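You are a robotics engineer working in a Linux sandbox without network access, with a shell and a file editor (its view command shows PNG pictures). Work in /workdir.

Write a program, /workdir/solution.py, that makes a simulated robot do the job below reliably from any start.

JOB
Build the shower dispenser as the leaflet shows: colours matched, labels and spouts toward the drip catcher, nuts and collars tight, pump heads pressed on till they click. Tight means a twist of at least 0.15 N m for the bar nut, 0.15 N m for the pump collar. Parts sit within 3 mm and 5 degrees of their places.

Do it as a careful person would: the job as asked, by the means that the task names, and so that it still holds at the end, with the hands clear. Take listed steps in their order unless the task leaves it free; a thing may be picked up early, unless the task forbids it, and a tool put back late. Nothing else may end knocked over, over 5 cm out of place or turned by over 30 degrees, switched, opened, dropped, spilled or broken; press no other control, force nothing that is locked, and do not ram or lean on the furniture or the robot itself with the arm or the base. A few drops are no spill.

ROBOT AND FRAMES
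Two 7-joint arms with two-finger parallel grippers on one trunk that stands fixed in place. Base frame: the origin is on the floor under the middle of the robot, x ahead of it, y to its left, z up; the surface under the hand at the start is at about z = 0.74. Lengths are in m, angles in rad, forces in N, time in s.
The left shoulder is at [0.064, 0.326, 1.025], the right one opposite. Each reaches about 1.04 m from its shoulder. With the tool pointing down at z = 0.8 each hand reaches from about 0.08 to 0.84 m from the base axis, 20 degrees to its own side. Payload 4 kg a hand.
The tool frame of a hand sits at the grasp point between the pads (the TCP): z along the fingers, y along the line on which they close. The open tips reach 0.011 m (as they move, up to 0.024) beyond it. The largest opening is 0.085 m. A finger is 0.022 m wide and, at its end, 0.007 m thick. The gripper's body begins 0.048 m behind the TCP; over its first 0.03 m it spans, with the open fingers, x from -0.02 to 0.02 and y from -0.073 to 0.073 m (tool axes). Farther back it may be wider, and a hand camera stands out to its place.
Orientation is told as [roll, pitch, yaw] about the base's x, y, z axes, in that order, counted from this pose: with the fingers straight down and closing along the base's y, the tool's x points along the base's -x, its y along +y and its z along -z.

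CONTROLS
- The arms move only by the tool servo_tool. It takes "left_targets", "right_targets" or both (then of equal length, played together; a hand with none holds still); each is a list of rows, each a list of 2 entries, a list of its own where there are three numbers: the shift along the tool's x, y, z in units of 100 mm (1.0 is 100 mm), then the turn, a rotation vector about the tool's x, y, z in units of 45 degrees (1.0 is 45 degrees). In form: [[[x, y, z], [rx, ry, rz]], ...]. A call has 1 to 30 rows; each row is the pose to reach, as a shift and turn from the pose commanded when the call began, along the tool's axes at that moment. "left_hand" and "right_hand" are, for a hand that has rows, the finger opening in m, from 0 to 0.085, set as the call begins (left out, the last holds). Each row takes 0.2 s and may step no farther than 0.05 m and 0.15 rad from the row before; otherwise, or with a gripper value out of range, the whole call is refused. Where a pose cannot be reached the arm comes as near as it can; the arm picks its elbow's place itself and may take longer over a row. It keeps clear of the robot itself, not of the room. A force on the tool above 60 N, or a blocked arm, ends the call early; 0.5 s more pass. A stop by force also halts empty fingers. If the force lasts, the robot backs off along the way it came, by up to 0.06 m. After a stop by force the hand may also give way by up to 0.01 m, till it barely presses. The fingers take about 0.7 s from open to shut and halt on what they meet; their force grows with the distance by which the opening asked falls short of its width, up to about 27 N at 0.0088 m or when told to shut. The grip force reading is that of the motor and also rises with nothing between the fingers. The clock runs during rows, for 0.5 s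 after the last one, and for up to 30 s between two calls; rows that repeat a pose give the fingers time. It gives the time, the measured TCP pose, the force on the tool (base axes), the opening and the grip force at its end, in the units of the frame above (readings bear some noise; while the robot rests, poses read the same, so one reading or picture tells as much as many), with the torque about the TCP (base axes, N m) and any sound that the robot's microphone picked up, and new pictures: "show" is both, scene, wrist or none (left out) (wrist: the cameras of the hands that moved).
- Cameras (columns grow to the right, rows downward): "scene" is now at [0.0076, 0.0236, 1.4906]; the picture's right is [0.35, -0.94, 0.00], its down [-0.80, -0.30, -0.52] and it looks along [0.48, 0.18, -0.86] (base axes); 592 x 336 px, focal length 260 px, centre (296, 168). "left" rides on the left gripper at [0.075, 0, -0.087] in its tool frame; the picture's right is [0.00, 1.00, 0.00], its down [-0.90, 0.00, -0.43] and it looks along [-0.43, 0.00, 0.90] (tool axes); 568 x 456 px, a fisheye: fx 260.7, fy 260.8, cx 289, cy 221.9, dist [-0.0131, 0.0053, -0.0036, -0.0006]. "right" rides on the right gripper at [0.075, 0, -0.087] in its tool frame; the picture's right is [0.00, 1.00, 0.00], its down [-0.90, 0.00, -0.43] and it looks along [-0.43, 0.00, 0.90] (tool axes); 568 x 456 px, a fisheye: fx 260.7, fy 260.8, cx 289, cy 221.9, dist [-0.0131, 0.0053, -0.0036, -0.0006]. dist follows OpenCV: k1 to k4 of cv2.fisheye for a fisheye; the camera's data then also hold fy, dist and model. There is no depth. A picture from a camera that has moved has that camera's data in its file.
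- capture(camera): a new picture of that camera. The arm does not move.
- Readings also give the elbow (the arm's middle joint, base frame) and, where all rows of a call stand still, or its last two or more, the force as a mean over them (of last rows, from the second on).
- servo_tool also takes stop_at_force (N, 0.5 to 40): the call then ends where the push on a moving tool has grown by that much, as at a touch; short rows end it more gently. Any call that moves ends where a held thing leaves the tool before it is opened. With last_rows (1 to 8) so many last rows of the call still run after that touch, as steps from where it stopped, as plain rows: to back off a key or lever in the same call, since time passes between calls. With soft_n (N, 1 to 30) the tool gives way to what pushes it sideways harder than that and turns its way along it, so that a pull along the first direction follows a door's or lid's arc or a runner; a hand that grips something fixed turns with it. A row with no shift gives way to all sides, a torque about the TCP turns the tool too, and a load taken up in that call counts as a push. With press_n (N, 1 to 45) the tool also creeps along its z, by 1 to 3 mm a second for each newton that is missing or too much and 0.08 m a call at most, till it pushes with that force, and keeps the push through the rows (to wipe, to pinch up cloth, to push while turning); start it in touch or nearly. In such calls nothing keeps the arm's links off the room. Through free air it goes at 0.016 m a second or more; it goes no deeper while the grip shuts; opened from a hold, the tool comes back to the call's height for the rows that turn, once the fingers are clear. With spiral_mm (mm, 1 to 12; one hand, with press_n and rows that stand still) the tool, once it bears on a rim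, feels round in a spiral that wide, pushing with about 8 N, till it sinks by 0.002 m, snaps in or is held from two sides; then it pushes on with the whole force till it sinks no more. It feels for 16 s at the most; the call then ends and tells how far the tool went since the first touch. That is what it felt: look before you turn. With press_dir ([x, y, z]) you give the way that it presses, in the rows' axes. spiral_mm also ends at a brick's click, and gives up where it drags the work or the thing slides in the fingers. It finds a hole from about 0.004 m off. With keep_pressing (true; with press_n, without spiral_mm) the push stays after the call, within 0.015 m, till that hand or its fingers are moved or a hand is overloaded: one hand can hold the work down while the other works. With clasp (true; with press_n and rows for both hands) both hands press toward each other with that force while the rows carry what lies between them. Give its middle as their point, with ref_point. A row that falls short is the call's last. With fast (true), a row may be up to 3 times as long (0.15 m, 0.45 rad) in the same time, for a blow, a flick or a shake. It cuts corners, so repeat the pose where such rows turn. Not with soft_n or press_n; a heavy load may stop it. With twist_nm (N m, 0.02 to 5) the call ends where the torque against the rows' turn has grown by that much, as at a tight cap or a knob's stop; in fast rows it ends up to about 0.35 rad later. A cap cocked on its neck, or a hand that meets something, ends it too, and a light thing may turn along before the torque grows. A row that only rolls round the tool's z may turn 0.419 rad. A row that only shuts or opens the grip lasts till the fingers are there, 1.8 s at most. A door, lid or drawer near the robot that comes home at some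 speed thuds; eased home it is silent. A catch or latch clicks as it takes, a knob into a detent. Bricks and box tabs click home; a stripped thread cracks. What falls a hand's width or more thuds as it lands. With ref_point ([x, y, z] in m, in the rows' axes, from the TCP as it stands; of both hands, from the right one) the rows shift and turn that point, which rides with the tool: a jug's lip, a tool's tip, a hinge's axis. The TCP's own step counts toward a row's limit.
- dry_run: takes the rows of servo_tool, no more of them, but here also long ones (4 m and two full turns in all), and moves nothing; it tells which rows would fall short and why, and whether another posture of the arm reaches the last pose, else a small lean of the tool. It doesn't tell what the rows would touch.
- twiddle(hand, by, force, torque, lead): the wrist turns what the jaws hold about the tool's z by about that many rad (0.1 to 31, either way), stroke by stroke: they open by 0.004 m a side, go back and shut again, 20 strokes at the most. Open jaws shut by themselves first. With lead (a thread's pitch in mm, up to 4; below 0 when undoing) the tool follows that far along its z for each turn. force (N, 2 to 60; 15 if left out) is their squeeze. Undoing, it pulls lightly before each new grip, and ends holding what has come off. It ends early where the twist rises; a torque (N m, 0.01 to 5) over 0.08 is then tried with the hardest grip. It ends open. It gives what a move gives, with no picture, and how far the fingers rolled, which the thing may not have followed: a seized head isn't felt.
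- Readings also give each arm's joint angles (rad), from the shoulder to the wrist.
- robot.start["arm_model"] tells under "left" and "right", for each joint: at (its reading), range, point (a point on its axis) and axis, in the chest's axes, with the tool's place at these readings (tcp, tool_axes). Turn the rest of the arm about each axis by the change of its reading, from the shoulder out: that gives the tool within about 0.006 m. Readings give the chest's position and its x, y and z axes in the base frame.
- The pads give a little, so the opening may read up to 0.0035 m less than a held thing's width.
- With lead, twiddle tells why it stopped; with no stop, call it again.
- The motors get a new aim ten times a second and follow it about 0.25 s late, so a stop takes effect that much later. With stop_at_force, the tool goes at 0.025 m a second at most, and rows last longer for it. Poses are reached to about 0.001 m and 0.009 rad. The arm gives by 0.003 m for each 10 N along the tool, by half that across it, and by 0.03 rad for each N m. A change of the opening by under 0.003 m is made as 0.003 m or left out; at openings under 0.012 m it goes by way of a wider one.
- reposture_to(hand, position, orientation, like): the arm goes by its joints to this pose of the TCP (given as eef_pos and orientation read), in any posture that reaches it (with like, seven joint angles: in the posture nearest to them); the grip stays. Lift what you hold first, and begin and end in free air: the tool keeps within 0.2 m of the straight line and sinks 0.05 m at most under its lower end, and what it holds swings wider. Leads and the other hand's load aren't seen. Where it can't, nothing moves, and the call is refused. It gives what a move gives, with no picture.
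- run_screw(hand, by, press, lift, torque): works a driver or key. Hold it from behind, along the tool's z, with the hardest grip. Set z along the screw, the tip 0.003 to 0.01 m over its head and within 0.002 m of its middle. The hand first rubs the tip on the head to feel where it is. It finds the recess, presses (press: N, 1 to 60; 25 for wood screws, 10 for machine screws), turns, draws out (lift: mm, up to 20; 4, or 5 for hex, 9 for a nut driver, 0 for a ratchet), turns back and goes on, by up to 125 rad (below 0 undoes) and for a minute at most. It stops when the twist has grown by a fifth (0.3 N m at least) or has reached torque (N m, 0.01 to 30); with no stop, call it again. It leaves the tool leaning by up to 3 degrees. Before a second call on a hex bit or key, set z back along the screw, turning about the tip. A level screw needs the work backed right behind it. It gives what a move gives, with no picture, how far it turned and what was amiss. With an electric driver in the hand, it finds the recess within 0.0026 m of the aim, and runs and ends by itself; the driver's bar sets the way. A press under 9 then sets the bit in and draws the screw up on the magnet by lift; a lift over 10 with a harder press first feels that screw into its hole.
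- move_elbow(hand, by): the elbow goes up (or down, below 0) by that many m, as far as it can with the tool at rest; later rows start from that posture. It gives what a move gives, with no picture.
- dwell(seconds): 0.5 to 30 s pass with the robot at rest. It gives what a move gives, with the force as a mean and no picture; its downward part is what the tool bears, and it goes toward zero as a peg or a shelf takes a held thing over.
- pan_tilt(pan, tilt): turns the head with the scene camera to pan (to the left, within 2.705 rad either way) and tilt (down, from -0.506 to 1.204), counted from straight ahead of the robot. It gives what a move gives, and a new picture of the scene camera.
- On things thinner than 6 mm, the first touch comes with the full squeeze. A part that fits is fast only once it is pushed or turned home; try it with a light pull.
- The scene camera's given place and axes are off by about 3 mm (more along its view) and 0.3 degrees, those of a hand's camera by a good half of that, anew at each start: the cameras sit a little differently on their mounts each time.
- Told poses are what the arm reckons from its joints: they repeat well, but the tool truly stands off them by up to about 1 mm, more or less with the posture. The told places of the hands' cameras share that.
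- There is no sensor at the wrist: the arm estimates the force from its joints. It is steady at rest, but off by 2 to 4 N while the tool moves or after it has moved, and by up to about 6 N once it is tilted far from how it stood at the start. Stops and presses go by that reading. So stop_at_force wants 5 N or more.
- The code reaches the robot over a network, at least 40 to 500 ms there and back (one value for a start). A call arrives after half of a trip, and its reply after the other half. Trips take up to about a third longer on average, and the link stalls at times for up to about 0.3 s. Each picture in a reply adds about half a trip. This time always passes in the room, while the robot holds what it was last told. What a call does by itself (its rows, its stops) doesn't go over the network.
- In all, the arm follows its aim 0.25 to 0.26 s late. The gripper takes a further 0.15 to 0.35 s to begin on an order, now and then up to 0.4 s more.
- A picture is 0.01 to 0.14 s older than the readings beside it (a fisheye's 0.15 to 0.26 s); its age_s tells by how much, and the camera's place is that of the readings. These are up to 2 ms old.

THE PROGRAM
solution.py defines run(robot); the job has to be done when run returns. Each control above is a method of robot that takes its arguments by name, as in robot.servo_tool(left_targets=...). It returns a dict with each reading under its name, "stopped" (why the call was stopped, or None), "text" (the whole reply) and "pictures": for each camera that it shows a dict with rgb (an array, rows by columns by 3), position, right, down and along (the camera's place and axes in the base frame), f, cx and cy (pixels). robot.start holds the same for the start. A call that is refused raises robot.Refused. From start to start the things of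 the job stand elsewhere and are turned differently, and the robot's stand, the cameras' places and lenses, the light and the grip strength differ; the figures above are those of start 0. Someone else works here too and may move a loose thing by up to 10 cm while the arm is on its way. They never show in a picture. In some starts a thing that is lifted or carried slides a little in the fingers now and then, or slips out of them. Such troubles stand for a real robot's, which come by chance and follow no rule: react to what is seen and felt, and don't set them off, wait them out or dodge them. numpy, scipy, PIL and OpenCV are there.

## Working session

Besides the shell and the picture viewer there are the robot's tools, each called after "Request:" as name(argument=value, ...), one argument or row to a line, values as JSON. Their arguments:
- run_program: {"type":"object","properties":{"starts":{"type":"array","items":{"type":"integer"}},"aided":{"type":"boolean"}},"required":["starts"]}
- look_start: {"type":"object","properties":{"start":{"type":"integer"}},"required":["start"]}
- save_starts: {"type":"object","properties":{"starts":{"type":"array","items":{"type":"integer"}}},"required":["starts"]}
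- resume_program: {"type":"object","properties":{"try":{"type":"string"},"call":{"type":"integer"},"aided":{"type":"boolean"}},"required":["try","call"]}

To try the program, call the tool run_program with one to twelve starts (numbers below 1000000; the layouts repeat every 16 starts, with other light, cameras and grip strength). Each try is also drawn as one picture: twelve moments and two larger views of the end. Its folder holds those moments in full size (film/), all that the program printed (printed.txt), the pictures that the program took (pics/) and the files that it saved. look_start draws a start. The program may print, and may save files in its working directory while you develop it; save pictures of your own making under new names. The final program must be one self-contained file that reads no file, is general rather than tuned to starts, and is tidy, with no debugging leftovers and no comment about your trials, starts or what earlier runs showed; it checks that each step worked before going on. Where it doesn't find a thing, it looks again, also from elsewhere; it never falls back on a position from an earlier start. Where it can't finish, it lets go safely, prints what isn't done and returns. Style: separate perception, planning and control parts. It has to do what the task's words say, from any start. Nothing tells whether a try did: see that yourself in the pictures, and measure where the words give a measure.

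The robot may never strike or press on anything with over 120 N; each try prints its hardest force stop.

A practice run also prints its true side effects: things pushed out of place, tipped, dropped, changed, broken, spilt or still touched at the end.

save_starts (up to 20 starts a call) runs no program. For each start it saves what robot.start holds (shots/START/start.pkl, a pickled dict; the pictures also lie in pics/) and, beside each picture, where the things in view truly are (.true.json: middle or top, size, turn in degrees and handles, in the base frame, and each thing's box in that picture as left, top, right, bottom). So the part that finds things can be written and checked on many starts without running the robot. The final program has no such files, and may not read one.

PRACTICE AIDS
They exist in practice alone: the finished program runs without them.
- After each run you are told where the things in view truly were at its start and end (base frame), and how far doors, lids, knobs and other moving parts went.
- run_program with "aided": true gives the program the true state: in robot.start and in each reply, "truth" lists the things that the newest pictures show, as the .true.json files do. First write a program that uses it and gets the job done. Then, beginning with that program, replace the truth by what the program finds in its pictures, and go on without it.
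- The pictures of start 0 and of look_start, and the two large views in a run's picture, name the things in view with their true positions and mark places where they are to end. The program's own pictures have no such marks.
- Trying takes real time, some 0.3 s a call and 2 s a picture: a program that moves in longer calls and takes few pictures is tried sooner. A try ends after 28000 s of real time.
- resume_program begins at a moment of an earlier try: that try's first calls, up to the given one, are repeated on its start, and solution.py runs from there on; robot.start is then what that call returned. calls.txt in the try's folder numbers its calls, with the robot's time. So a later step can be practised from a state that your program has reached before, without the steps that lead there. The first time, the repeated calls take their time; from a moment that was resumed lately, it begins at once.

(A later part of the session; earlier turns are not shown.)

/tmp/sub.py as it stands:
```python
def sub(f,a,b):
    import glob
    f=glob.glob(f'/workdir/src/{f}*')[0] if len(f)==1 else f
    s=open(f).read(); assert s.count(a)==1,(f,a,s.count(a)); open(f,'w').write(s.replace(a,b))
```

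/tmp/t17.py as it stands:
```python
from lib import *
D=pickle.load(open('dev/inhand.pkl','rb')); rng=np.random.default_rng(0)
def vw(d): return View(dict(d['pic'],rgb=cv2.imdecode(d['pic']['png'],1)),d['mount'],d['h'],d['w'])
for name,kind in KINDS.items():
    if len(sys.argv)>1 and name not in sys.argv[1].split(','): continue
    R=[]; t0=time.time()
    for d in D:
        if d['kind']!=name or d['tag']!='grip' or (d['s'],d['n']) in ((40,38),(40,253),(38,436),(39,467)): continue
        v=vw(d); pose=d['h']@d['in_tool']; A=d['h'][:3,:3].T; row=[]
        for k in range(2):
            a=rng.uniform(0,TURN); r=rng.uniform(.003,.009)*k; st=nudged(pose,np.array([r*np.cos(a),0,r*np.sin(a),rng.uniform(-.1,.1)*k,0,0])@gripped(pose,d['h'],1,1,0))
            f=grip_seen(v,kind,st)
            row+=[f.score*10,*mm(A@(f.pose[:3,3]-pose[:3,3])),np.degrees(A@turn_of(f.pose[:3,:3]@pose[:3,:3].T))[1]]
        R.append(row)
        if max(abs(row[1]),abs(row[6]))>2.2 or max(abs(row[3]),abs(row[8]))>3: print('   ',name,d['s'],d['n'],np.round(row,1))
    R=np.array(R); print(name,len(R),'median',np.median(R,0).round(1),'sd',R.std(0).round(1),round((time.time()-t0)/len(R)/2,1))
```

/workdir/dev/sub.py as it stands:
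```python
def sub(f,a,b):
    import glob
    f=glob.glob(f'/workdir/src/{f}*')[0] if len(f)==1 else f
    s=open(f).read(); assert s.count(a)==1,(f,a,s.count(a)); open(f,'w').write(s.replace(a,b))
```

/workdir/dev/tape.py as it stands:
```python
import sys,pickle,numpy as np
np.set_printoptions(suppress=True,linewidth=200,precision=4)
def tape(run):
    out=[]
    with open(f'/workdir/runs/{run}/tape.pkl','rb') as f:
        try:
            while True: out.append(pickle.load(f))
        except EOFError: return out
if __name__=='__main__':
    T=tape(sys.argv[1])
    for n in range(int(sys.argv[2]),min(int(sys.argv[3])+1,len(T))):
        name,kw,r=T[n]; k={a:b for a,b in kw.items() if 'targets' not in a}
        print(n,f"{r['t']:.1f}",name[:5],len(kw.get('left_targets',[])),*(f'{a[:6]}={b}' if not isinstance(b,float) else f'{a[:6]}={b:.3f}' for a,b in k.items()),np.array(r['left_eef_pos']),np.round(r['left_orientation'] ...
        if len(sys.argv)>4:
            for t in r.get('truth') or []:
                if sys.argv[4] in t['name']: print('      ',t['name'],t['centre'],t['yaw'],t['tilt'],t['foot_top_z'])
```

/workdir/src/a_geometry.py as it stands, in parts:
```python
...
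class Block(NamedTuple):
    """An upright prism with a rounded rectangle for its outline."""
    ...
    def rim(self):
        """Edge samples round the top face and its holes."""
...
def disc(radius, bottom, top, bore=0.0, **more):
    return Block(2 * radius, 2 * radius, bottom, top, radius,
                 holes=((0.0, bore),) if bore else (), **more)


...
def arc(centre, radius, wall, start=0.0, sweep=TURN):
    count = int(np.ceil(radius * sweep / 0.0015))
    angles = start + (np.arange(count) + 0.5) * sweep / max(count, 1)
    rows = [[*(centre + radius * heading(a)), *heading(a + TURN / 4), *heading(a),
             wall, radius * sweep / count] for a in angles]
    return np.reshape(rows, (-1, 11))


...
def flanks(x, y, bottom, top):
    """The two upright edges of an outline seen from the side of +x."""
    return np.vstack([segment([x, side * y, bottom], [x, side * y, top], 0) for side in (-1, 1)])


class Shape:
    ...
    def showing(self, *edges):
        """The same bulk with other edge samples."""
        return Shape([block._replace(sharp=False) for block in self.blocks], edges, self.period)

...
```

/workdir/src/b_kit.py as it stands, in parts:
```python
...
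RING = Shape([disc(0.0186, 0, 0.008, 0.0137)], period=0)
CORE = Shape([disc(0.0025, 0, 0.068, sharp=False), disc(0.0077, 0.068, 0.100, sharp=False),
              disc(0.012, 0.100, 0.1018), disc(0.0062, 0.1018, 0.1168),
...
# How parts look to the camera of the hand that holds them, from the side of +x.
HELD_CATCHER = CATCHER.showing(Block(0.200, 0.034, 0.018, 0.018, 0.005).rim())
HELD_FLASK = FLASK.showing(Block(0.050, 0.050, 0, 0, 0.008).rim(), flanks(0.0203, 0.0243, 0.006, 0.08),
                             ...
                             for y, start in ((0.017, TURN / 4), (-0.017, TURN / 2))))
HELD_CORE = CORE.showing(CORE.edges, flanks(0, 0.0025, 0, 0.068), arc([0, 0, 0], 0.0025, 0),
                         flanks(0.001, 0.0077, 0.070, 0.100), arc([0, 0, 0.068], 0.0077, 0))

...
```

View /tmp/a.png

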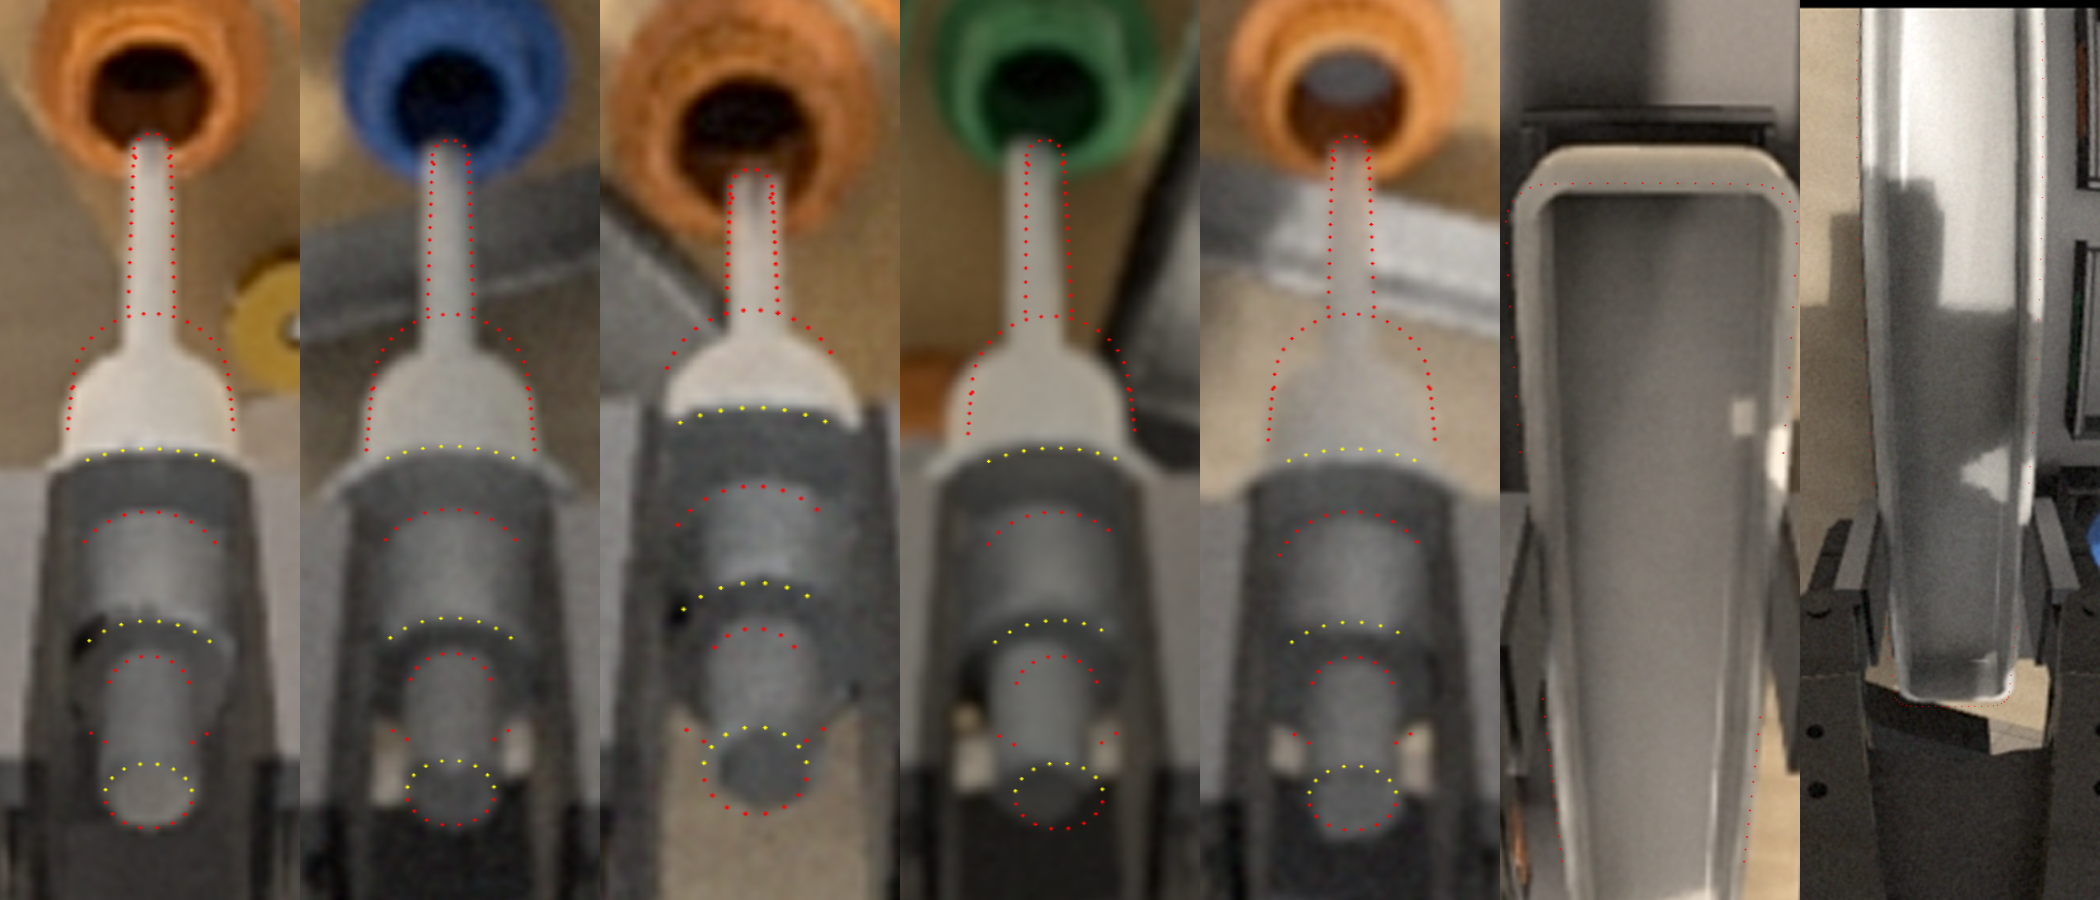

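```bash
cd /workdir; dev/py - <<'E'
from sub import sub
sub('b',"disc(0.0025, 0, 0.068, sharp=False), disc(0.0077, 0.068, 0.100, sharp=False)","disc(0.0027, 0, 0.077, sharp=False), disc(0.008, 0.077, 0.100, sharp=False)")
sub('b',"""flanks(0, 0.0025, 0, 0.068), arc([0, 0, 0], 0.0025, 0),
                         flanks(0.001, 0.0077, 0.070, 0.100), arc([0, 0, 0.068], 0.0077, 0))""","""flanks(0, 0.0027, 0, 0.077), arc([0, 0, 0], 0.0027, 0),
                         flanks(0.001, 0.008, 0.079, 0.100), arc([0, 0, 0.077], 0.008, 0))""")
sub('b',"CATCHER.showing(Block(0.200, 0.034, 0.018, 0.018, 0.005).rim())","CATCHER.showing(*(Block(0.200 - inset, 0.034 - inset, 0.018, 0.018, 0.005).rim()\n                                 for inset in (0, 0.0032)))")
E
dev/py /tmp/t17.py "drip catcher,pump core"
```

```text
    drip catcher 33 39 [ 7.2  2.7 -0.4 -2.4  1.1  7.2  2.5 -0.4 -2.8  0.7]
    drip catcher 34 38 [ 6.7 -0.  -0.4  0.1 -0.1  5.8  3.2  0.4  5.9  0.4]
    drip catcher 35 38 [ 6.4  0.2 -0.1  0.3  0.2  7.2  1.3 -0.2 11.3 -8.7]
    drip catcher 37 38 [ 6.2  1.3  0.1 -1.4  0.4  6.6  6.5  0.1 -3.   0. ]
    drip catcher 38 39 [7.  0.5 0.6 0.4 0.  7.3 5.  0.5 2.5 1.6]
    drip catcher 39 39 [ 5.7 -0.7  0.9  0.1  0.   5.1 -4.2  0.4  2.7 -2. ]
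drip catcher 7 median [ 6.6  0.5 -0.1  0.1  0.   6.8  2.5  0.1  2.5  0.2] sd [0.5 1.  0.5 1.  0.4 0.8 3.2 0.3 4.6 3.2] 0.3
    pump core 33 259 [ 7.3  1.1 -0.6  0.4  0.1  7.7  1.2 -0.6 -3.9 -1.3]
    pump core 33 298 [ 7.9  1.  -1.1  0.3  0.1  8.3  2.1 -1.1 -6.1 -1.7]
    pump core 37 288 [ 6.   0.1 -0.4  0.  -0.   6.1  1.2 -0.4 -3.3 -0.5]
    pump core 37 308 [ 5.3 -0.1  0.1 -5.7 -1.7  2.9 -3.5  2.3 10.6  3.2]
    pump core 38 310 [ 7.5  0.3  0.1  0.1  0.   8.2 -0.4  0.1 -3.8 -1.6]
    pump core 38 329 [  5.9   0.2   0.6   0.1  -0.    6.4   4.6   0.7 -11.4  -1.6]
    pump core 39 264 [ 3.9 -0.3 -0.1 -0.3  0.   3.7 -3.2 -0.3 -5.  -3.1]
pump core 12 median [ 7.4  0.2 -0.2  0.   0.   7.8  0.2 -0.2 -2.9 -0.9] sd [1.2 0.4 0.7 1.6 0.5 1.8 2.1 1.  4.8 1.4] 0.2
```

```bash
cd /workdir; python3 dev/tape.py 022_start37 173 183 nut | grep -v "0.863" | cut -c1-110;  tail -22 runs/022_start38/log.txt | cut -c1-140 | sed 's/  */ /g'; python3 dev/tape.py 022_start38 470 485 head | grep -v "0.909\]" | cut -c1-110 | uniq
```

```text
173 647.0 servo 17 show=wrist left_h=0.036 [ 0.4025 -0.1874  0.913 ] [-0.    2.16] w 0.0365 F [ 1.7  2.4 -0.2]
       bar nut [0.442, -0.248, 0.75] -90.0 0 [0.744, 0.757]
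174 649.6 servo 6 [ 0.4434 -0.2478  0.9144] [0.15 1.57] w 0.0365 F [ 1.2  1.3 -0.5]  
       bar nut [0.442, -0.248, 0.75] -90.0 0 [0.744, 0.757]
175 654.2 servo 20 stop_a=6.000 [ 0.4442 -0.2476  0.8367] [0.15 1.58] w 0.0365 F [1.5 1.6 0.7]  
       bar nut [0.442, -0.248, 0.75] -90.0 0 [0.744, 0.757]
176 657.0 servo 11 stop_a=6.000 [ 0.4441 -0.2478  0.794 ] [0.15 1.58] w 0.0365 F [ 3.2 -0.1  0.3]  
       bar nut [0.375, -0.254, 0.75] -87.0 0 [0.744, 0.757]
177 658.2 servo 3 show=wrist [ 0.4444 -0.2478  0.7948] [0.15 1.58] w 0.0365 F [ 3.3 -0.1  0.2]  
       bar nut [0.375, -0.254, 0.75] -87.0 0 [0.744, 0.757]
178 660.8 servo 4 [ 0.4446 -0.2477  0.9139] [0.15 1.58] w 0.0365 F [2.5 0.1 0.5]  
       bar nut [0.375, -0.254, 0.75] -87.0 0 [0.744, 0.757]
179 663.0 servo 8 show=wrist left_h=0.036 [ 0.4028 -0.1856  0.913 ] [0.   2.16] w 0.0365 F [ 3.9  0.1 -1.4]  
       bar nut [0.375, -0.254, 0.75] -87.0 0 [0.744, 0.757]
180 664.8 servo 5 show=wrist [ 0.3505 -0.2203  0.9899] [0.   2.06] w 0.0365 F [ 0.7 -0.7 -1.4]  
       bar nut [0.375, -0.254, 0.75] -87.0 0 [0.744, 0.757]
181 667.5 servo 5 show=wrist [ 0.4368 -0.239   0.9905] [0.15 2.15] w 0.0365 F [ 1.9  0.2 -0.6]  
       bar nut [0.375, -0.254, 0.75] -87.0 0 [0.744, 0.757]
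182 669.3 servo 5 show=wrist [ 0.4533 -0.1511  0.9908] [0.01 2.26] w 0.0365 F [ 0.7 -0.3 -1.5]  
       bar nut [0.375, -0.254, 0.75] -87.0 0 [0.744, 0.757]
183 671.6 servo 6 show=wrist left_h=0.036 [ 0.3398 -0.189   0.9135] [0.   2.07] w 0.0365 F [-0.5  1.8 -0.5]  
       bar nut [0.375, -0.254, 0.75] -87.0 0 [0.744, 0.757]
[449 1706s] ~spiral [0.0003, -0.0006, 0.0]
[450 1707s] inserted left 7.9 dev [ 1. -1.7 7.9] F [ 0. -0.3 0.9] pitch -0.07
Trying again: the pump head doesn't go onto its seat.
[450 1707s] STEP left pump head cpu 91
[456 1715s] in hand 0.79 seen 0.79 [-1.1 -0.3 0.4] [-0.1 2.7 -0.8]
[456 1715s] in hand 0.80 seen 0.80 [-5.7 -0.2 5.5] [-0.1 1.6 -1. ]
[456 1715s] seat [0.4089 0.2389 0.8987] guide [-0.4 -0.1 0. ] [ 0 score 0.69 seen 1.00 stand yaw 10.2
[461 1737s] ~spiral [-0.0009, 0.0014, -0.0021]
[462 1738s] inserted left -0.4 dev [ 0.3 2.5 -0.4] F [ 0.2 -1. 7.5] pitch -0.12
[463 1740s] ~ servo_tool snap None
[468 1749s] measured [-0.3 -0.1 -0.8] [0. 0. 0.1] score 0.71
[468 1749s] STEP middle pump head cpu 93
Trying again: there is no room to grasp the pump head.
[469 1754s] STEP middle pump head cpu 94
Trying again: there is no room to grasp the pump head.
[470 1757s] STEP middle pump head cpu 94
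Trying again: the pump head has moved.
[474 1768s] STEP middle pump head cpu 95
Trying again: the pump head has moved.
[479 1782s] STEP middle pump head cpu 96
Stopped: the pump head has moved. Not done: middle pump head, right pump head.
[485 1798s] END cpu 97
470 1756.6 servo 4 show=wrist left_h=0.037 [0.4711 0.0131 0.9126] [0.   2.48] w 0.0365 F [-0.7  0.3 -0.9]  
       pump head [0.505, -0.031, 0.754] -86.0 7 [0.739, 0.77]
471 1758.5 servo 3 show=wrist left_h=0.037 [ 0.4567 -0.0216  0.913 ] [0.   2.42] w 0.0365 F [-1.  -1.2 -0.1]  
       pump head [0.505, -0.031, 0.754] -86.0 7 [0.739, 0.77]
472 1760.9 servo 7 [ 0.5204 -0.0711  0.9132] [-0.09 -3.12] w 0.0365 F [ 1.5 -1.  -0.8]  
       pump head [0.505, -0.031, 0.754] -86.0 7 [0.739, 0.77]
473 1767.1 servo 28 stop_a=6.000 [ 0.521  -0.0711  0.8014] [-0.08 -3.13] w 0.0365 F [ 0.6 -1.   1.4]  
       pump head [0.505, -0.031, 0.754] -86.0 7 [0.739, 0.77]
474 1768.2 servo 3 show=wrist [ 0.5211 -0.0712  0.8019] [-0.08 -3.13] w 0.0365 F [ 0.4 -1.3  1.4]  
       pump head [0.505, -0.031, 0.754] -86.0 7 [0.739, 0.77]
475 1770.2 servo 3 [ 0.5214 -0.0715  0.9137] [-0.08 -3.13] w 0.0365 F [-1.4 -1.4  0.8]  
       pump head [0.505, -0.031, 0.754] -86.0 7 [0.739, 0.77]
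476 1772.5 servo 9 show=wrist left_h=0.037 [ 0.457  -0.0213  0.9126] [0.   2.42] w 0.0365 F [-1.1  1.5 -0.9]  
       pump head [0.505, -0.031, 0.754] -86.0 7 [0.739, 0.77]
477 1774.9 servo 7 [ 0.5212 -0.0715  0.9132] [-0.08 -3.12] w 0.0365 F [ 0.9 -1.2 -1.3]  
       pump head [0.505, -0.031, 0.754] -86.0 7 [0.739, 0.77]
478 1781.1 servo 28 stop_a=6.000 [ 0.5212 -0.0717  0.8019] [-0.08 -3.12] w 0.0365 F [-1.3 -0.7  0.9]  
       pump head [0.505, -0.031, 0.754] -86.0 7 [0.739, 0.77]
479 1782.3 servo 3 show=wrist [ 0.5213 -0.0717  0.8021] [-0.08 -3.12] w 0.0365 F [-2.7 -0.5  0.2]  
       pump head [0.505, -0.031, 0.754] -86.0 7 [0.739, 0.77]
480 1784.2 servo 3 [ 0.5213 -0.0717  0.9141] [-0.08 -3.12] w 0.0365 F [1.3 0.6 0.4]  
       pump head [0.505, -0.031, 0.754] -86.0 7 [0.739, 0.77]
481 1786.6 servo 9 show=wrist left_h=0.037 [ 0.4576 -0.022   0.9129] [0.   2.42] w 0.0365 F [-0.8  0.7  0.6]  
       pump head [0.505, -0.031, 0.754] -86.0 7 [0.739, 0.77]
482 1788.8 servo 7 [ 0.5207 -0.0718  0.9139] [-0.07 -3.12] w 0.0365 F [-0.1 -1.1  1.2]  
       pump head [0.505, -0.031, 0.754] -86.0 7 [0.739, 0.77]
483 1795.0 servo 28 stop_a=6.000 [ 0.5208 -0.0714  0.8012] [-0.07 -3.12] w 0.0365 F [ 0.  -0.3 -0.9]  
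       pump head [0.505, -0.031, 0.754] -86.0 7 [0.739, 0.77]
484 1796.2 servo 3 show=wrist [ 0.5208 -0.0714  0.8017] [-0.07 -3.12] w 0.0365 F [ 0.1 -0.3 -0.7]  
       pump head [0.505, -0.031, 0.754] -86.0 7 [0.739, 0.77]
485 1798.2 servo 6 [ 0.5204 -0.0708  1.0206] [-0.07 -3.12] w 0.0365 F [-0.3  0.1 -0.6]  
       pump head [0.505, -0.031, 0.754] -86.0 7 [0.739, 0.77]
```

```bash
cd /workdir; ls; ls src dev; wc -l src/*; cat src/a_geometry* src/b_kit*
```

```text
dev
exp
pics
runs
shots
solution.py
src
start0
tab.py
dev:
base.py
build
cal.pkl
cal0.py
extra.py
hooks.py
inhand.pkl
lib.py
mont.py
py
replay.py
show.py
sub.py
t_offsets.py
t_survey.py
tape.py
view.py

src:
a_geometry.py
b_kit.py
c_perception.py
d_planning.py
e_control.py
f_job.py
  246 src/a_geometry.py
  164 src/b_kit.py
  390 src/c_perception.py
  205 src/d_planning.py
  131 src/e_control.py
  362 src/f_job.py
 1498 total
"""Builds the shower dispenser with the left arm, guided by its hand camera.

Sections: geometry, the kit, perception, planning, control, the job.
Lengths are in m, angles in rad, forces in N; poses are 4 x 4 matrices.
"""
from dataclasses import dataclass
from functools import lru_cache
from itertools import product
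from typing import NamedTuple

import cv2
import numpy as np
from scipy.fft import fft2, ifft2
from scipy.optimize import least_squares
from scipy.spatial.transform import Rotation

# =============================================================================
# Geometry
# =============================================================================

UP = np.array([0.0, 0.0, 1.0])
FINGERS_DOWN = np.diag([-1.0, 1.0, -1.0])
TURN = 2 * np.pi


def wrap(angle, period=TURN):
    return (angle + period / 2) % period - period / 2


def heading(yaw):
    return np.array([np.cos(yaw), np.sin(yaw), 0.0])


def bearing(vector):
    return np.arctan2(vector[1], vector[0])


def turned(rotation_vector):
    return Rotation.from_rotvec(rotation_vector).as_matrix()


def turn_of(matrix):
    return Rotation.from_matrix(matrix).as_rotvec()


def frame(position=(0, 0, 0), axes=np.eye(3)):
    pose = np.eye(4)
    pose[:3, :3], pose[:3, 3] = axes, position
    return pose


def upright(position, yaw=0.0):
    return frame(position, turned(UP * yaw))


def inverse(pose):
    return np.linalg.inv(pose)


def carry(pose, points):
    """Points given in a frame, expressed in the frame's parent."""
    return np.asarray(points) @ pose[:3, :3].T + pose[:3, 3]


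def nudged(pose, twist):
    """The pose shifted by twist[:3] and turned about its origin by twist[3:]."""
    return frame(pose[:3, 3] + twist[:3], turned(twist[3:]) @ pose[:3, :3])


def yaw_of(pose):
    return bearing(pose[:3, 0])


def tilt_of(pose):
    return np.arccos(np.clip(pose[2, 2], -1, 1))


def at_height(point, z):
    return np.array([point[0], point[1], z])


def spacing(a, b):
    """Horizontal distance between two points."""
    return np.hypot(a[0] - b[0], a[1] - b[1])


class Hand(NamedTuple):
    """A pose of the tool. Yaw is counted on through whole turns; a positive
    pitch leans the wrist away from the camera's side, about the closing axis."""
    position: np.ndarray
    yaw: float
    pitch: float = 0.0
    roll: float = 0.0

    @property
    def pose(self):
        axes = Rotation.from_euler("xyz", [self.roll, self.pitch, self.yaw]).as_matrix()
        return frame(self.position, axes @ FINGERS_DOWN)

    def at(self, position):
        return Hand(np.asarray(position, float), self.yaw, self.pitch)

    def raised(self, by):
        return self.at(self.position + UP * by)

    def at_height(self, z):
        return self.at(at_height(self.position, z))


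def hand_of(pose, yaw_near):
    roll, pitch, yaw = Rotation.from_matrix(pose[:3, :3] @ FINGERS_DOWN).as_euler("xyz")
    return Hand(pose[:3, 3], yaw_near + wrap(yaw - yaw_near), pitch, roll)


class Block(NamedTuple):
    """An upright prism with a rounded rectangle for its outline."""
    length: float
    width: float
    bottom: float
    top: float
    corner: float = 0.0
    x: float = 0.0
    y: float = 0.0
    holes: tuple = ()       # (offset along x, radius) of round holes through it
    sharp: bool = True      # whether its edges show well in a picture

    def shifted(self, by):
        return self._replace(x=self.x + by[0], y=self.y + by[1],
                             bottom=self.bottom + by[2], top=self.top + by[2])

    def margin(self, points):
        """How far outside the outline the points lie, seen from above."""
        x, y = points[..., 0] - self.x, points[..., 1] - self.y
        a = np.abs(x) - self.length / 2 + self.corner
        b = np.abs(y) - self.width / 2 + self.corner
        side = (np.hypot(np.maximum(a, 0), np.maximum(b, 0))
                + np.minimum(np.maximum(a, b), 0) - self.corner)
        for offset, radius in self.holes:
            side = np.maximum(side, radius - np.hypot(x - offset, y))
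        return side

    def skin(self, pitch=0.006):
        """Points spread over the block's surface."""
        sizes = np.array([self.length, self.width, self.top - self.bottom])
        axes = [np.linspace(-size / 2, size / 2, 2 + int(size / pitch)) for size in sizes]
        grid = np.stack(np.meshgrid(*axes), -1).reshape(-1, 3)
        points = grid + (self.x, self.y, (self.bottom + self.top) / 2)
        margin = self.margin(points)
        outer = (margin > -pitch) | np.isclose(np.abs(grid[:, 2]), sizes[2] / 2)
        return np.vstack([points[outer & (margin < 0.001)], self.corners()])

    def corners(self):
        """Points whose hull is the block, with round corners as polygons."""
        angles = (np.arange(16) + 0.5) * TURN / 16
        c, s = np.cos(angles), np.sin(angles)
        x = self.x + np.sign(c) * (self.length / 2 - self.corner) + c * self.corner
        y = self.y + np.sign(s) * (self.width / 2 - self.corner) + s * self.corner
        return np.unique([(a, b, z) for a, b in zip(x, y) for z in (self.bottom, self.top)], axis=0)

    def rim(self):
        """Edge samples round the top face and its holes."""
        a, b = self.length / 2 - self.corner, self.width / 2 - self.corner
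        wall, pieces = self.top - self.bottom, []
        for k, (sx, sy) in enumerate(((1, 1), (-1, 1), (-1, -1), (1, -1))):
            centre = np.array([self.x + sx * a, self.y + sy * b, self.top])
            start = centre + self.corner * heading((k + 1) * TURN / 4)
            side = 2 * (b if k % 2 else a) * heading((k + 2) * TURN / 4)
            pieces += [arc(centre, self.corner, wall, k * TURN / 4, TURN / 4),
                       segment(start, start + side, wall)]
        for offset, radius in self.holes:
            hole = arc([self.x + offset, self.y, self.top], radius, wall)
            hole[:, OUTWARD] *= -1
            pieces.append(hole)
        return np.vstack(pieces)


def disc(radius, bottom, top, bore=0.0, **more):
    return Block(2 * radius, 2 * radius, bottom, top, radius,
                 holes=((0.0, bore),) if bore else (), **more)


# An edge sample is a row: its point, the edge's direction, the direction away
# from the material, the height of the wall under it, the length it stands for.
POINT, ALONG, OUTWARD, WALL, SHARE = slice(0, 3), slice(3, 6), slice(6, 9), 9, 10


def arc(centre, radius, wall, start=0.0, sweep=TURN):
    count = int(np.ceil(radius * sweep / 0.0015))
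    angles = start + (np.arange(count) + 0.5) * sweep / max(count, 1)
    rows = [[*(centre + radius * heading(a)), *heading(a + TURN / 4), *heading(a),
             wall, radius * sweep / count] for a in angles]
    return np.reshape(rows, (-1, 11))


def segment(start, end, wall):
    """A straight edge with the material on its left."""
    run = np.subtract(end, start)
    length = np.linalg.norm(run)
    count = int(np.ceil(length / (0.002 if length < 0.06 else 0.004) - 1e-6))
    rows = [[*(start + run * (k + 0.5) / count), *run / length,
             *heading(bearing(run) - TURN / 4), wall, length / count] for k in range(count)]
    return np.reshape(rows, (-1, 11))


def flanks(x, y, bottom, top):
    """The two upright edges of an outline seen from the side of +x."""
    return np.vstack([segment([x, side * y, bottom], [x, side * y, top], 0) for side in (-1, 1)])


class Shape:
    """A rigid body: blocks for its bulk, edge samples for its look."""

    def __init__(self, blocks, edges=(), period=TURN):
        self.blocks = list(blocks)
        self.period = period    # the turn after which it looks the same; 0 if round
        self.top = max(block.top for block in self.blocks)
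        self.hull = np.vstack([block.corners() for block in self.blocks])
        self.radius = np.hypot(*self.hull[:, :2].T).max()
        self.drawn = list(edges)
        self.edges = np.vstack([np.zeros((0, 11)), *self.drawn,
                                *(block.rim() for block in self.blocks if block.sharp)])

    def with_parts(self, parts):
        """This shape together with others, given as (shape, offset)."""
        blocks, edges = list(self.blocks), list(self.drawn)
        for shape, offset in parts:
            blocks += [block.shifted(offset) for block in shape.blocks]
            edges += [rows + np.r_[offset, np.zeros(8)] for rows in shape.drawn]
        return Shape(blocks, edges, self.period)

    def showing(self, *edges):
        """The same bulk with other edge samples."""
        return Shape([block._replace(sharp=False) for block in self.blocks], edges, self.period)

    def shows(self, points, eye):
        """Which points of its surface the shape leaves in sight of an eye above."""
        rays = (eye - points) / np.maximum(eye[2] - points[:, 2:], 0.001)
        shown = np.ones(len(points), bool)
        for block in self.blocks:
            low = np.maximum(block.bottom - points[:, 2], 0.0005)
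            high = block.top - points[:, 2]
            under = np.flatnonzero(shown & (high > low))
            rises = np.linspace(low[under], high[under], 2 + int((block.top - block.bottom) / 0.008))
            on_the_way = points[under] + rises[..., None] * rays[under]
            shown[under] = block.margin(on_the_way).min(axis=0) > -0.0002
        return shown


# =============================================================================
# The kit. Each shape has its origin at the middle of its foot, its length
# along x and its front (label, spout, the stand's catcher side) toward -y.
# =============================================================================

TABLE = 0.740
TRAY = TABLE + 0.004
POCKETS = (-0.072, 0.0, 0.072)
POSTS = (-0.122, 0.122)
RACK_HOLES = tuple((x, 0, 0.004) for x in (-0.070, 0.0, 0.070))

STAND = Shape([Block(0.2735, 0.1255, 0, 0.0105, 0.004, y=-0.027),
               Block(0.204, 0.060, 0.012, 0.025, sharp=False,
                     holes=tuple((x, 0.026) for x in POCKETS)),
               *(disc(0.006, 0.012, 0.109, x=x, sharp=False) for x in POSTS),
               *(disc(0.003, 0.109, 0.129, x=x) for x in POSTS)],
              [arc([x, 0, 0.0123], 0.016, 0) for x in POCKETS])
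DOTS = STAND.showing(*STAND.drawn)
RACK = Shape([Block(0.210, 0.032, 0.099, 0.103),
              *(Block(0.006, 0.032, 0, 0.099, x=x, sharp=False) for x in (-0.102, 0.102))],
             period=np.pi)
CATCHER = Shape([Block(0.200, 0.034, 0, 0.018, 0.005)], period=np.pi)
FLASK = Shape([Block(0.050, 0.050, 0, 0.089, 0.008),
               Block(0.040, 0.040, 0.089, 0.096, 0.008, sharp=False),
               disc(0.012, 0.096, 0.128, 0.0094)], period=TURN / 4)
BAR = Shape([Block(0.2675, 0.044, 0, 0.008, 0.001,
                   holes=(*((x, 0.0142) for x in POCKETS), *((x, 0.0037) for x in POSTS)))],
            period=np.pi)
NUT = Shape([disc(0.007, 0, 0.003, sharp=False), disc(0.0121, 0.003, 0.013, 0.0035)], period=0)
RING = Shape([disc(0.0186, 0, 0.008, 0.0137)], period=0)
CORE = Shape([disc(0.0027, 0, 0.077, sharp=False), disc(0.008, 0.077, 0.100, sharp=False),
              disc(0.012, 0.100, 0.1018), disc(0.0062, 0.1018, 0.1168),
              disc(0.003, 0.1168, 0.129)], period=0)
COLLAR = Shape([disc(0.0165, 0, 0.018, 0.0135), disc(0.0140, 0.016, 0.018, 0.0073, sharp=False)],
               [arc([0, 0, 0.018], 0.0073, 0)], period=0)
HEAD = Shape([disc(0.006, 0, 0.0125, sharp=False), disc(0.0114, 0.0125, 0.021, sharp=False),
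              disc(0.0121, 0.021, 0.023), Block(0.008, 0.042, 0.014, 0.0195, y=-0.031, sharp=False)],
             [arc([0, 0, 0], 0.006, 0), arc([0, 0, 0.0125], 0.0114, 0),
              segment([-0.0058, -0.0125, 0.0205], [-0.0039, -0.0520, 0.0200], 0.006),
              segment([-0.0039, -0.0520, 0.0200], [0.0039, -0.0520, 0.0200], 0.006),
              segment([0.0039, -0.0520, 0.0200], [0.0058, -0.0125, 0.0205], 0.006)])

# How parts look to the camera of the hand that holds them, from the side of +x.
HELD_CATCHER = CATCHER.showing(*(Block(0.200 - inset, 0.034 - inset, 0.018, 0.018, 0.005).rim()
                                 for inset in (0, 0.0032)))
HELD_FLASK = FLASK.showing(Block(0.050, 0.050, 0, 0, 0.008).rim(), flanks(0.0203, 0.0243, 0.006, 0.08),
                           disc(0.012, 0.128, 0.128, 0.0094).rim(), flanks(0.002, 0.012, 0.108, 0.126),
                           *(arc([-0.017, y, 0.090], 0.008, 0, start, TURN / 4)
                             for y, start in ((0.017, TURN / 4), (-0.017, TURN / 2))))
HELD_CORE = CORE.showing(CORE.edges, flanks(0, 0.0027, 0, 0.077), arc([0, 0, 0], 0.0027, 0),
                         flanks(0.001, 0.008, 0.079, 0.100), arc([0, 0, 0.077], 0.008, 0))

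FULL_RACK = RACK.with_parts([(CORE, hole) for hole in RACK_HOLES])
COLOURS = ("orange", "green", "blue")       # in the order of their strongest channel


class Kind(NamedTuple):
    """How parts of one kind are found, held and fitted."""
    name: str
    shape: Shape
    rests: tuple            # the poses in which it may lie, but for its place and yaw
    span: float             # its width between the pads
    tips: float             # the height over its foot down to which the fingers go
    grips: tuple            # the yaws of the hand, relative to it, that suit it
    seatings: int           # how many ways round it fits its seat
    entry: float            # the height over its seat at which it may first touch
    guide: float = None     # over this height, the stand's edges at the seat guide it
    drive: float = 0.0      # the last stretch, by which it is screwed or pressed on
    lead: float = 0.0       # its thread's pitch
    paint: tuple = None     # the radius and height at which its colour shows
    stations: tuple = (0,)  # where along its length it may be held
    held: Shape = None      # its look in the hand, where that differs
    play: float = 0.003     # how far it may turn as the pads close on it


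def resting(*heights, tilt=0.0):
    return tuple(frame((0, 0, z), turned([tilt, 0, 0])) for z in heights)


ACROSS, ANY_YAW = (0, np.pi), tuple(np.arange(24) * TURN / 24)
CATCHERS = Kind("drip catcher", CATCHER, resting(TRAY), 0.034, 0.009, ACROSS, 2, 0.008,
                stations=(0, -0.021, 0.021, -0.042, 0.042), held=HELD_CATCHER)
FLASKS = Kind("flask", FLASK, resting(TRAY), 0.050, 0.071, ANY_YAW[::6], 1, 0.013, guide=0.0,
              paint=(0.019, 0.092), held=HELD_FLASK)
BARS = Kind("bar", BAR, resting(TRAY + 0.012, TRAY), 0.044, 0.0007, ACROSS, 2, 0.031,
            stations=(0, -0.036, 0.036))
NUTS = Kind("nut", NUT, resting(TRAY), 0.024, 0.0015, ANY_YAW, 24, 0.012, guide=0.11,
            drive=0.006, lead=0.001)
RINGS = Kind("ring", RING, resting(TRAY), 0.037, 0.0012, ANY_YAW, 24, 0.023, guide=0.13,
             paint=(0.016, 0.008))
CORES = Kind("pump core", CORE, resting(TRAY + 0.004), 0.013, 0.104, ANY_YAW, 24, 0.100, guide=0.13,
             held=HELD_CORE)
COLLARS = Kind("collar", COLLAR, resting(TRAY), 0.033, 0.0035, ANY_YAW, 24, 0.042, guide=0.13,
               drive=0.006, lead=0.002)
HEADS = Kind("pump head", HEAD, resting(TRAY, tilt=0.05) + resting(TRAY + 0.002, tilt=0.3),
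             0.0246, 0.0105, (TURN / 4, -TURN / 4), 1, 0.012, guide=0.15, drive=0.006, play=0.04)
STANDS = Kind("stand", STAND, resting(TABLE), 0.0, 0.0, (), 0, 0.0)
RACKS = Kind("rack of pump cores", FULL_RACK, resting(TRAY), 0.0, 0.0, (), 0, 0.0)


@dataclass(eq=False)
class Thing:
    """One thing on the table, and where it was last seen."""
    kind: Kind
    colour: str = None
    pose: np.ndarray = None
    shape: Shape = None

    def __post_init__(self):
        self.shape = self.shape or self.kind.shape

    @property
    def position(self):
        return self.pose[:3, 3]


class Step(NamedTuple):
    kind: Kind
    seat: tuple             # where its foot ends, in the stand's frame
    colour: str = None

    def __str__(self):
        place = {-1: "left", 0: "middle", 1: "right"}[np.sign(self.seat[0])]
        return f"{self.colour or place} {self.kind.name}"


def leaflet(dot_colours):
    """The leaflet's steps in their order, given the colours of the stand's dots."""
    columns = list(zip(POCKETS, dot_colours))
    return [Step(CATCHERS, (0, -0.064, 0.012)),
            *(Step(FLASKS, (x, 0, 0.012), colour) for x, colour in columns),
            Step(BARS, (0, 0, 0.109)),
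            *(Step(NUTS, (x, 0, 0.117)) for x in POSTS),
            *(Step(RINGS, (x, 0, 0.117), colour) for x, colour in columns),
            *(Step(CORES, (x, 0, 0.040)) for x in POCKETS),
            *(Step(COLLARS, (x, 0, 0.127)) for x in POCKETS),
            *(Step(HEADS, (x, 0, 0.157)) for x in POCKETS)]


CAMERA = np.array([0.075, 0.0, -0.087])     # in the tool frame


def tip_reach(opening):
    """How far the fingertips stand beyond the TCP; the fingers swing on links."""
    link = 0.05715
    return 0.011 + np.sqrt(link ** 2 - (opening / 2 - 0.0056) ** 2) - 0.766 * link


def hand_blocks(opening):
    """The gripper and its camera, in the tool frame."""
    tip, half, knuckle = tip_reach(opening), opening / 2, 0.069 - (0.085 - opening) ** 2
    blocks = [Block(0.016, 0.070, -0.055, -0.048), Block(0.040, 0.070, -0.100, -0.055),
              disc(0.040, -0.300, -0.098),
              Block(0.022, 0.040, -0.120, -0.080, x=-0.048),
              Block(0.060, 0.028, -0.125, -0.080, x=0.068),
              Block(0.050, 0.094, -0.170, -0.130, x=0.055)]
    for side in (-1, 1):
        blocks += [Block(0.022, 0.008, tip - 0.038, tip, y=side * (half + 0.004)),
                   Block(0.039, 0.031, tip - 0.062, tip - 0.038, y=side * (half + 0.0155))]
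        for outer, back in zip(np.linspace(half + 0.031, knuckle, 4)[1:], (0.053, 0.067, 0.082)):
            blocks.append(Block(0.027, 0.030, -0.092, tip - back, y=side * (outer - 0.015)))
    return blocks
```

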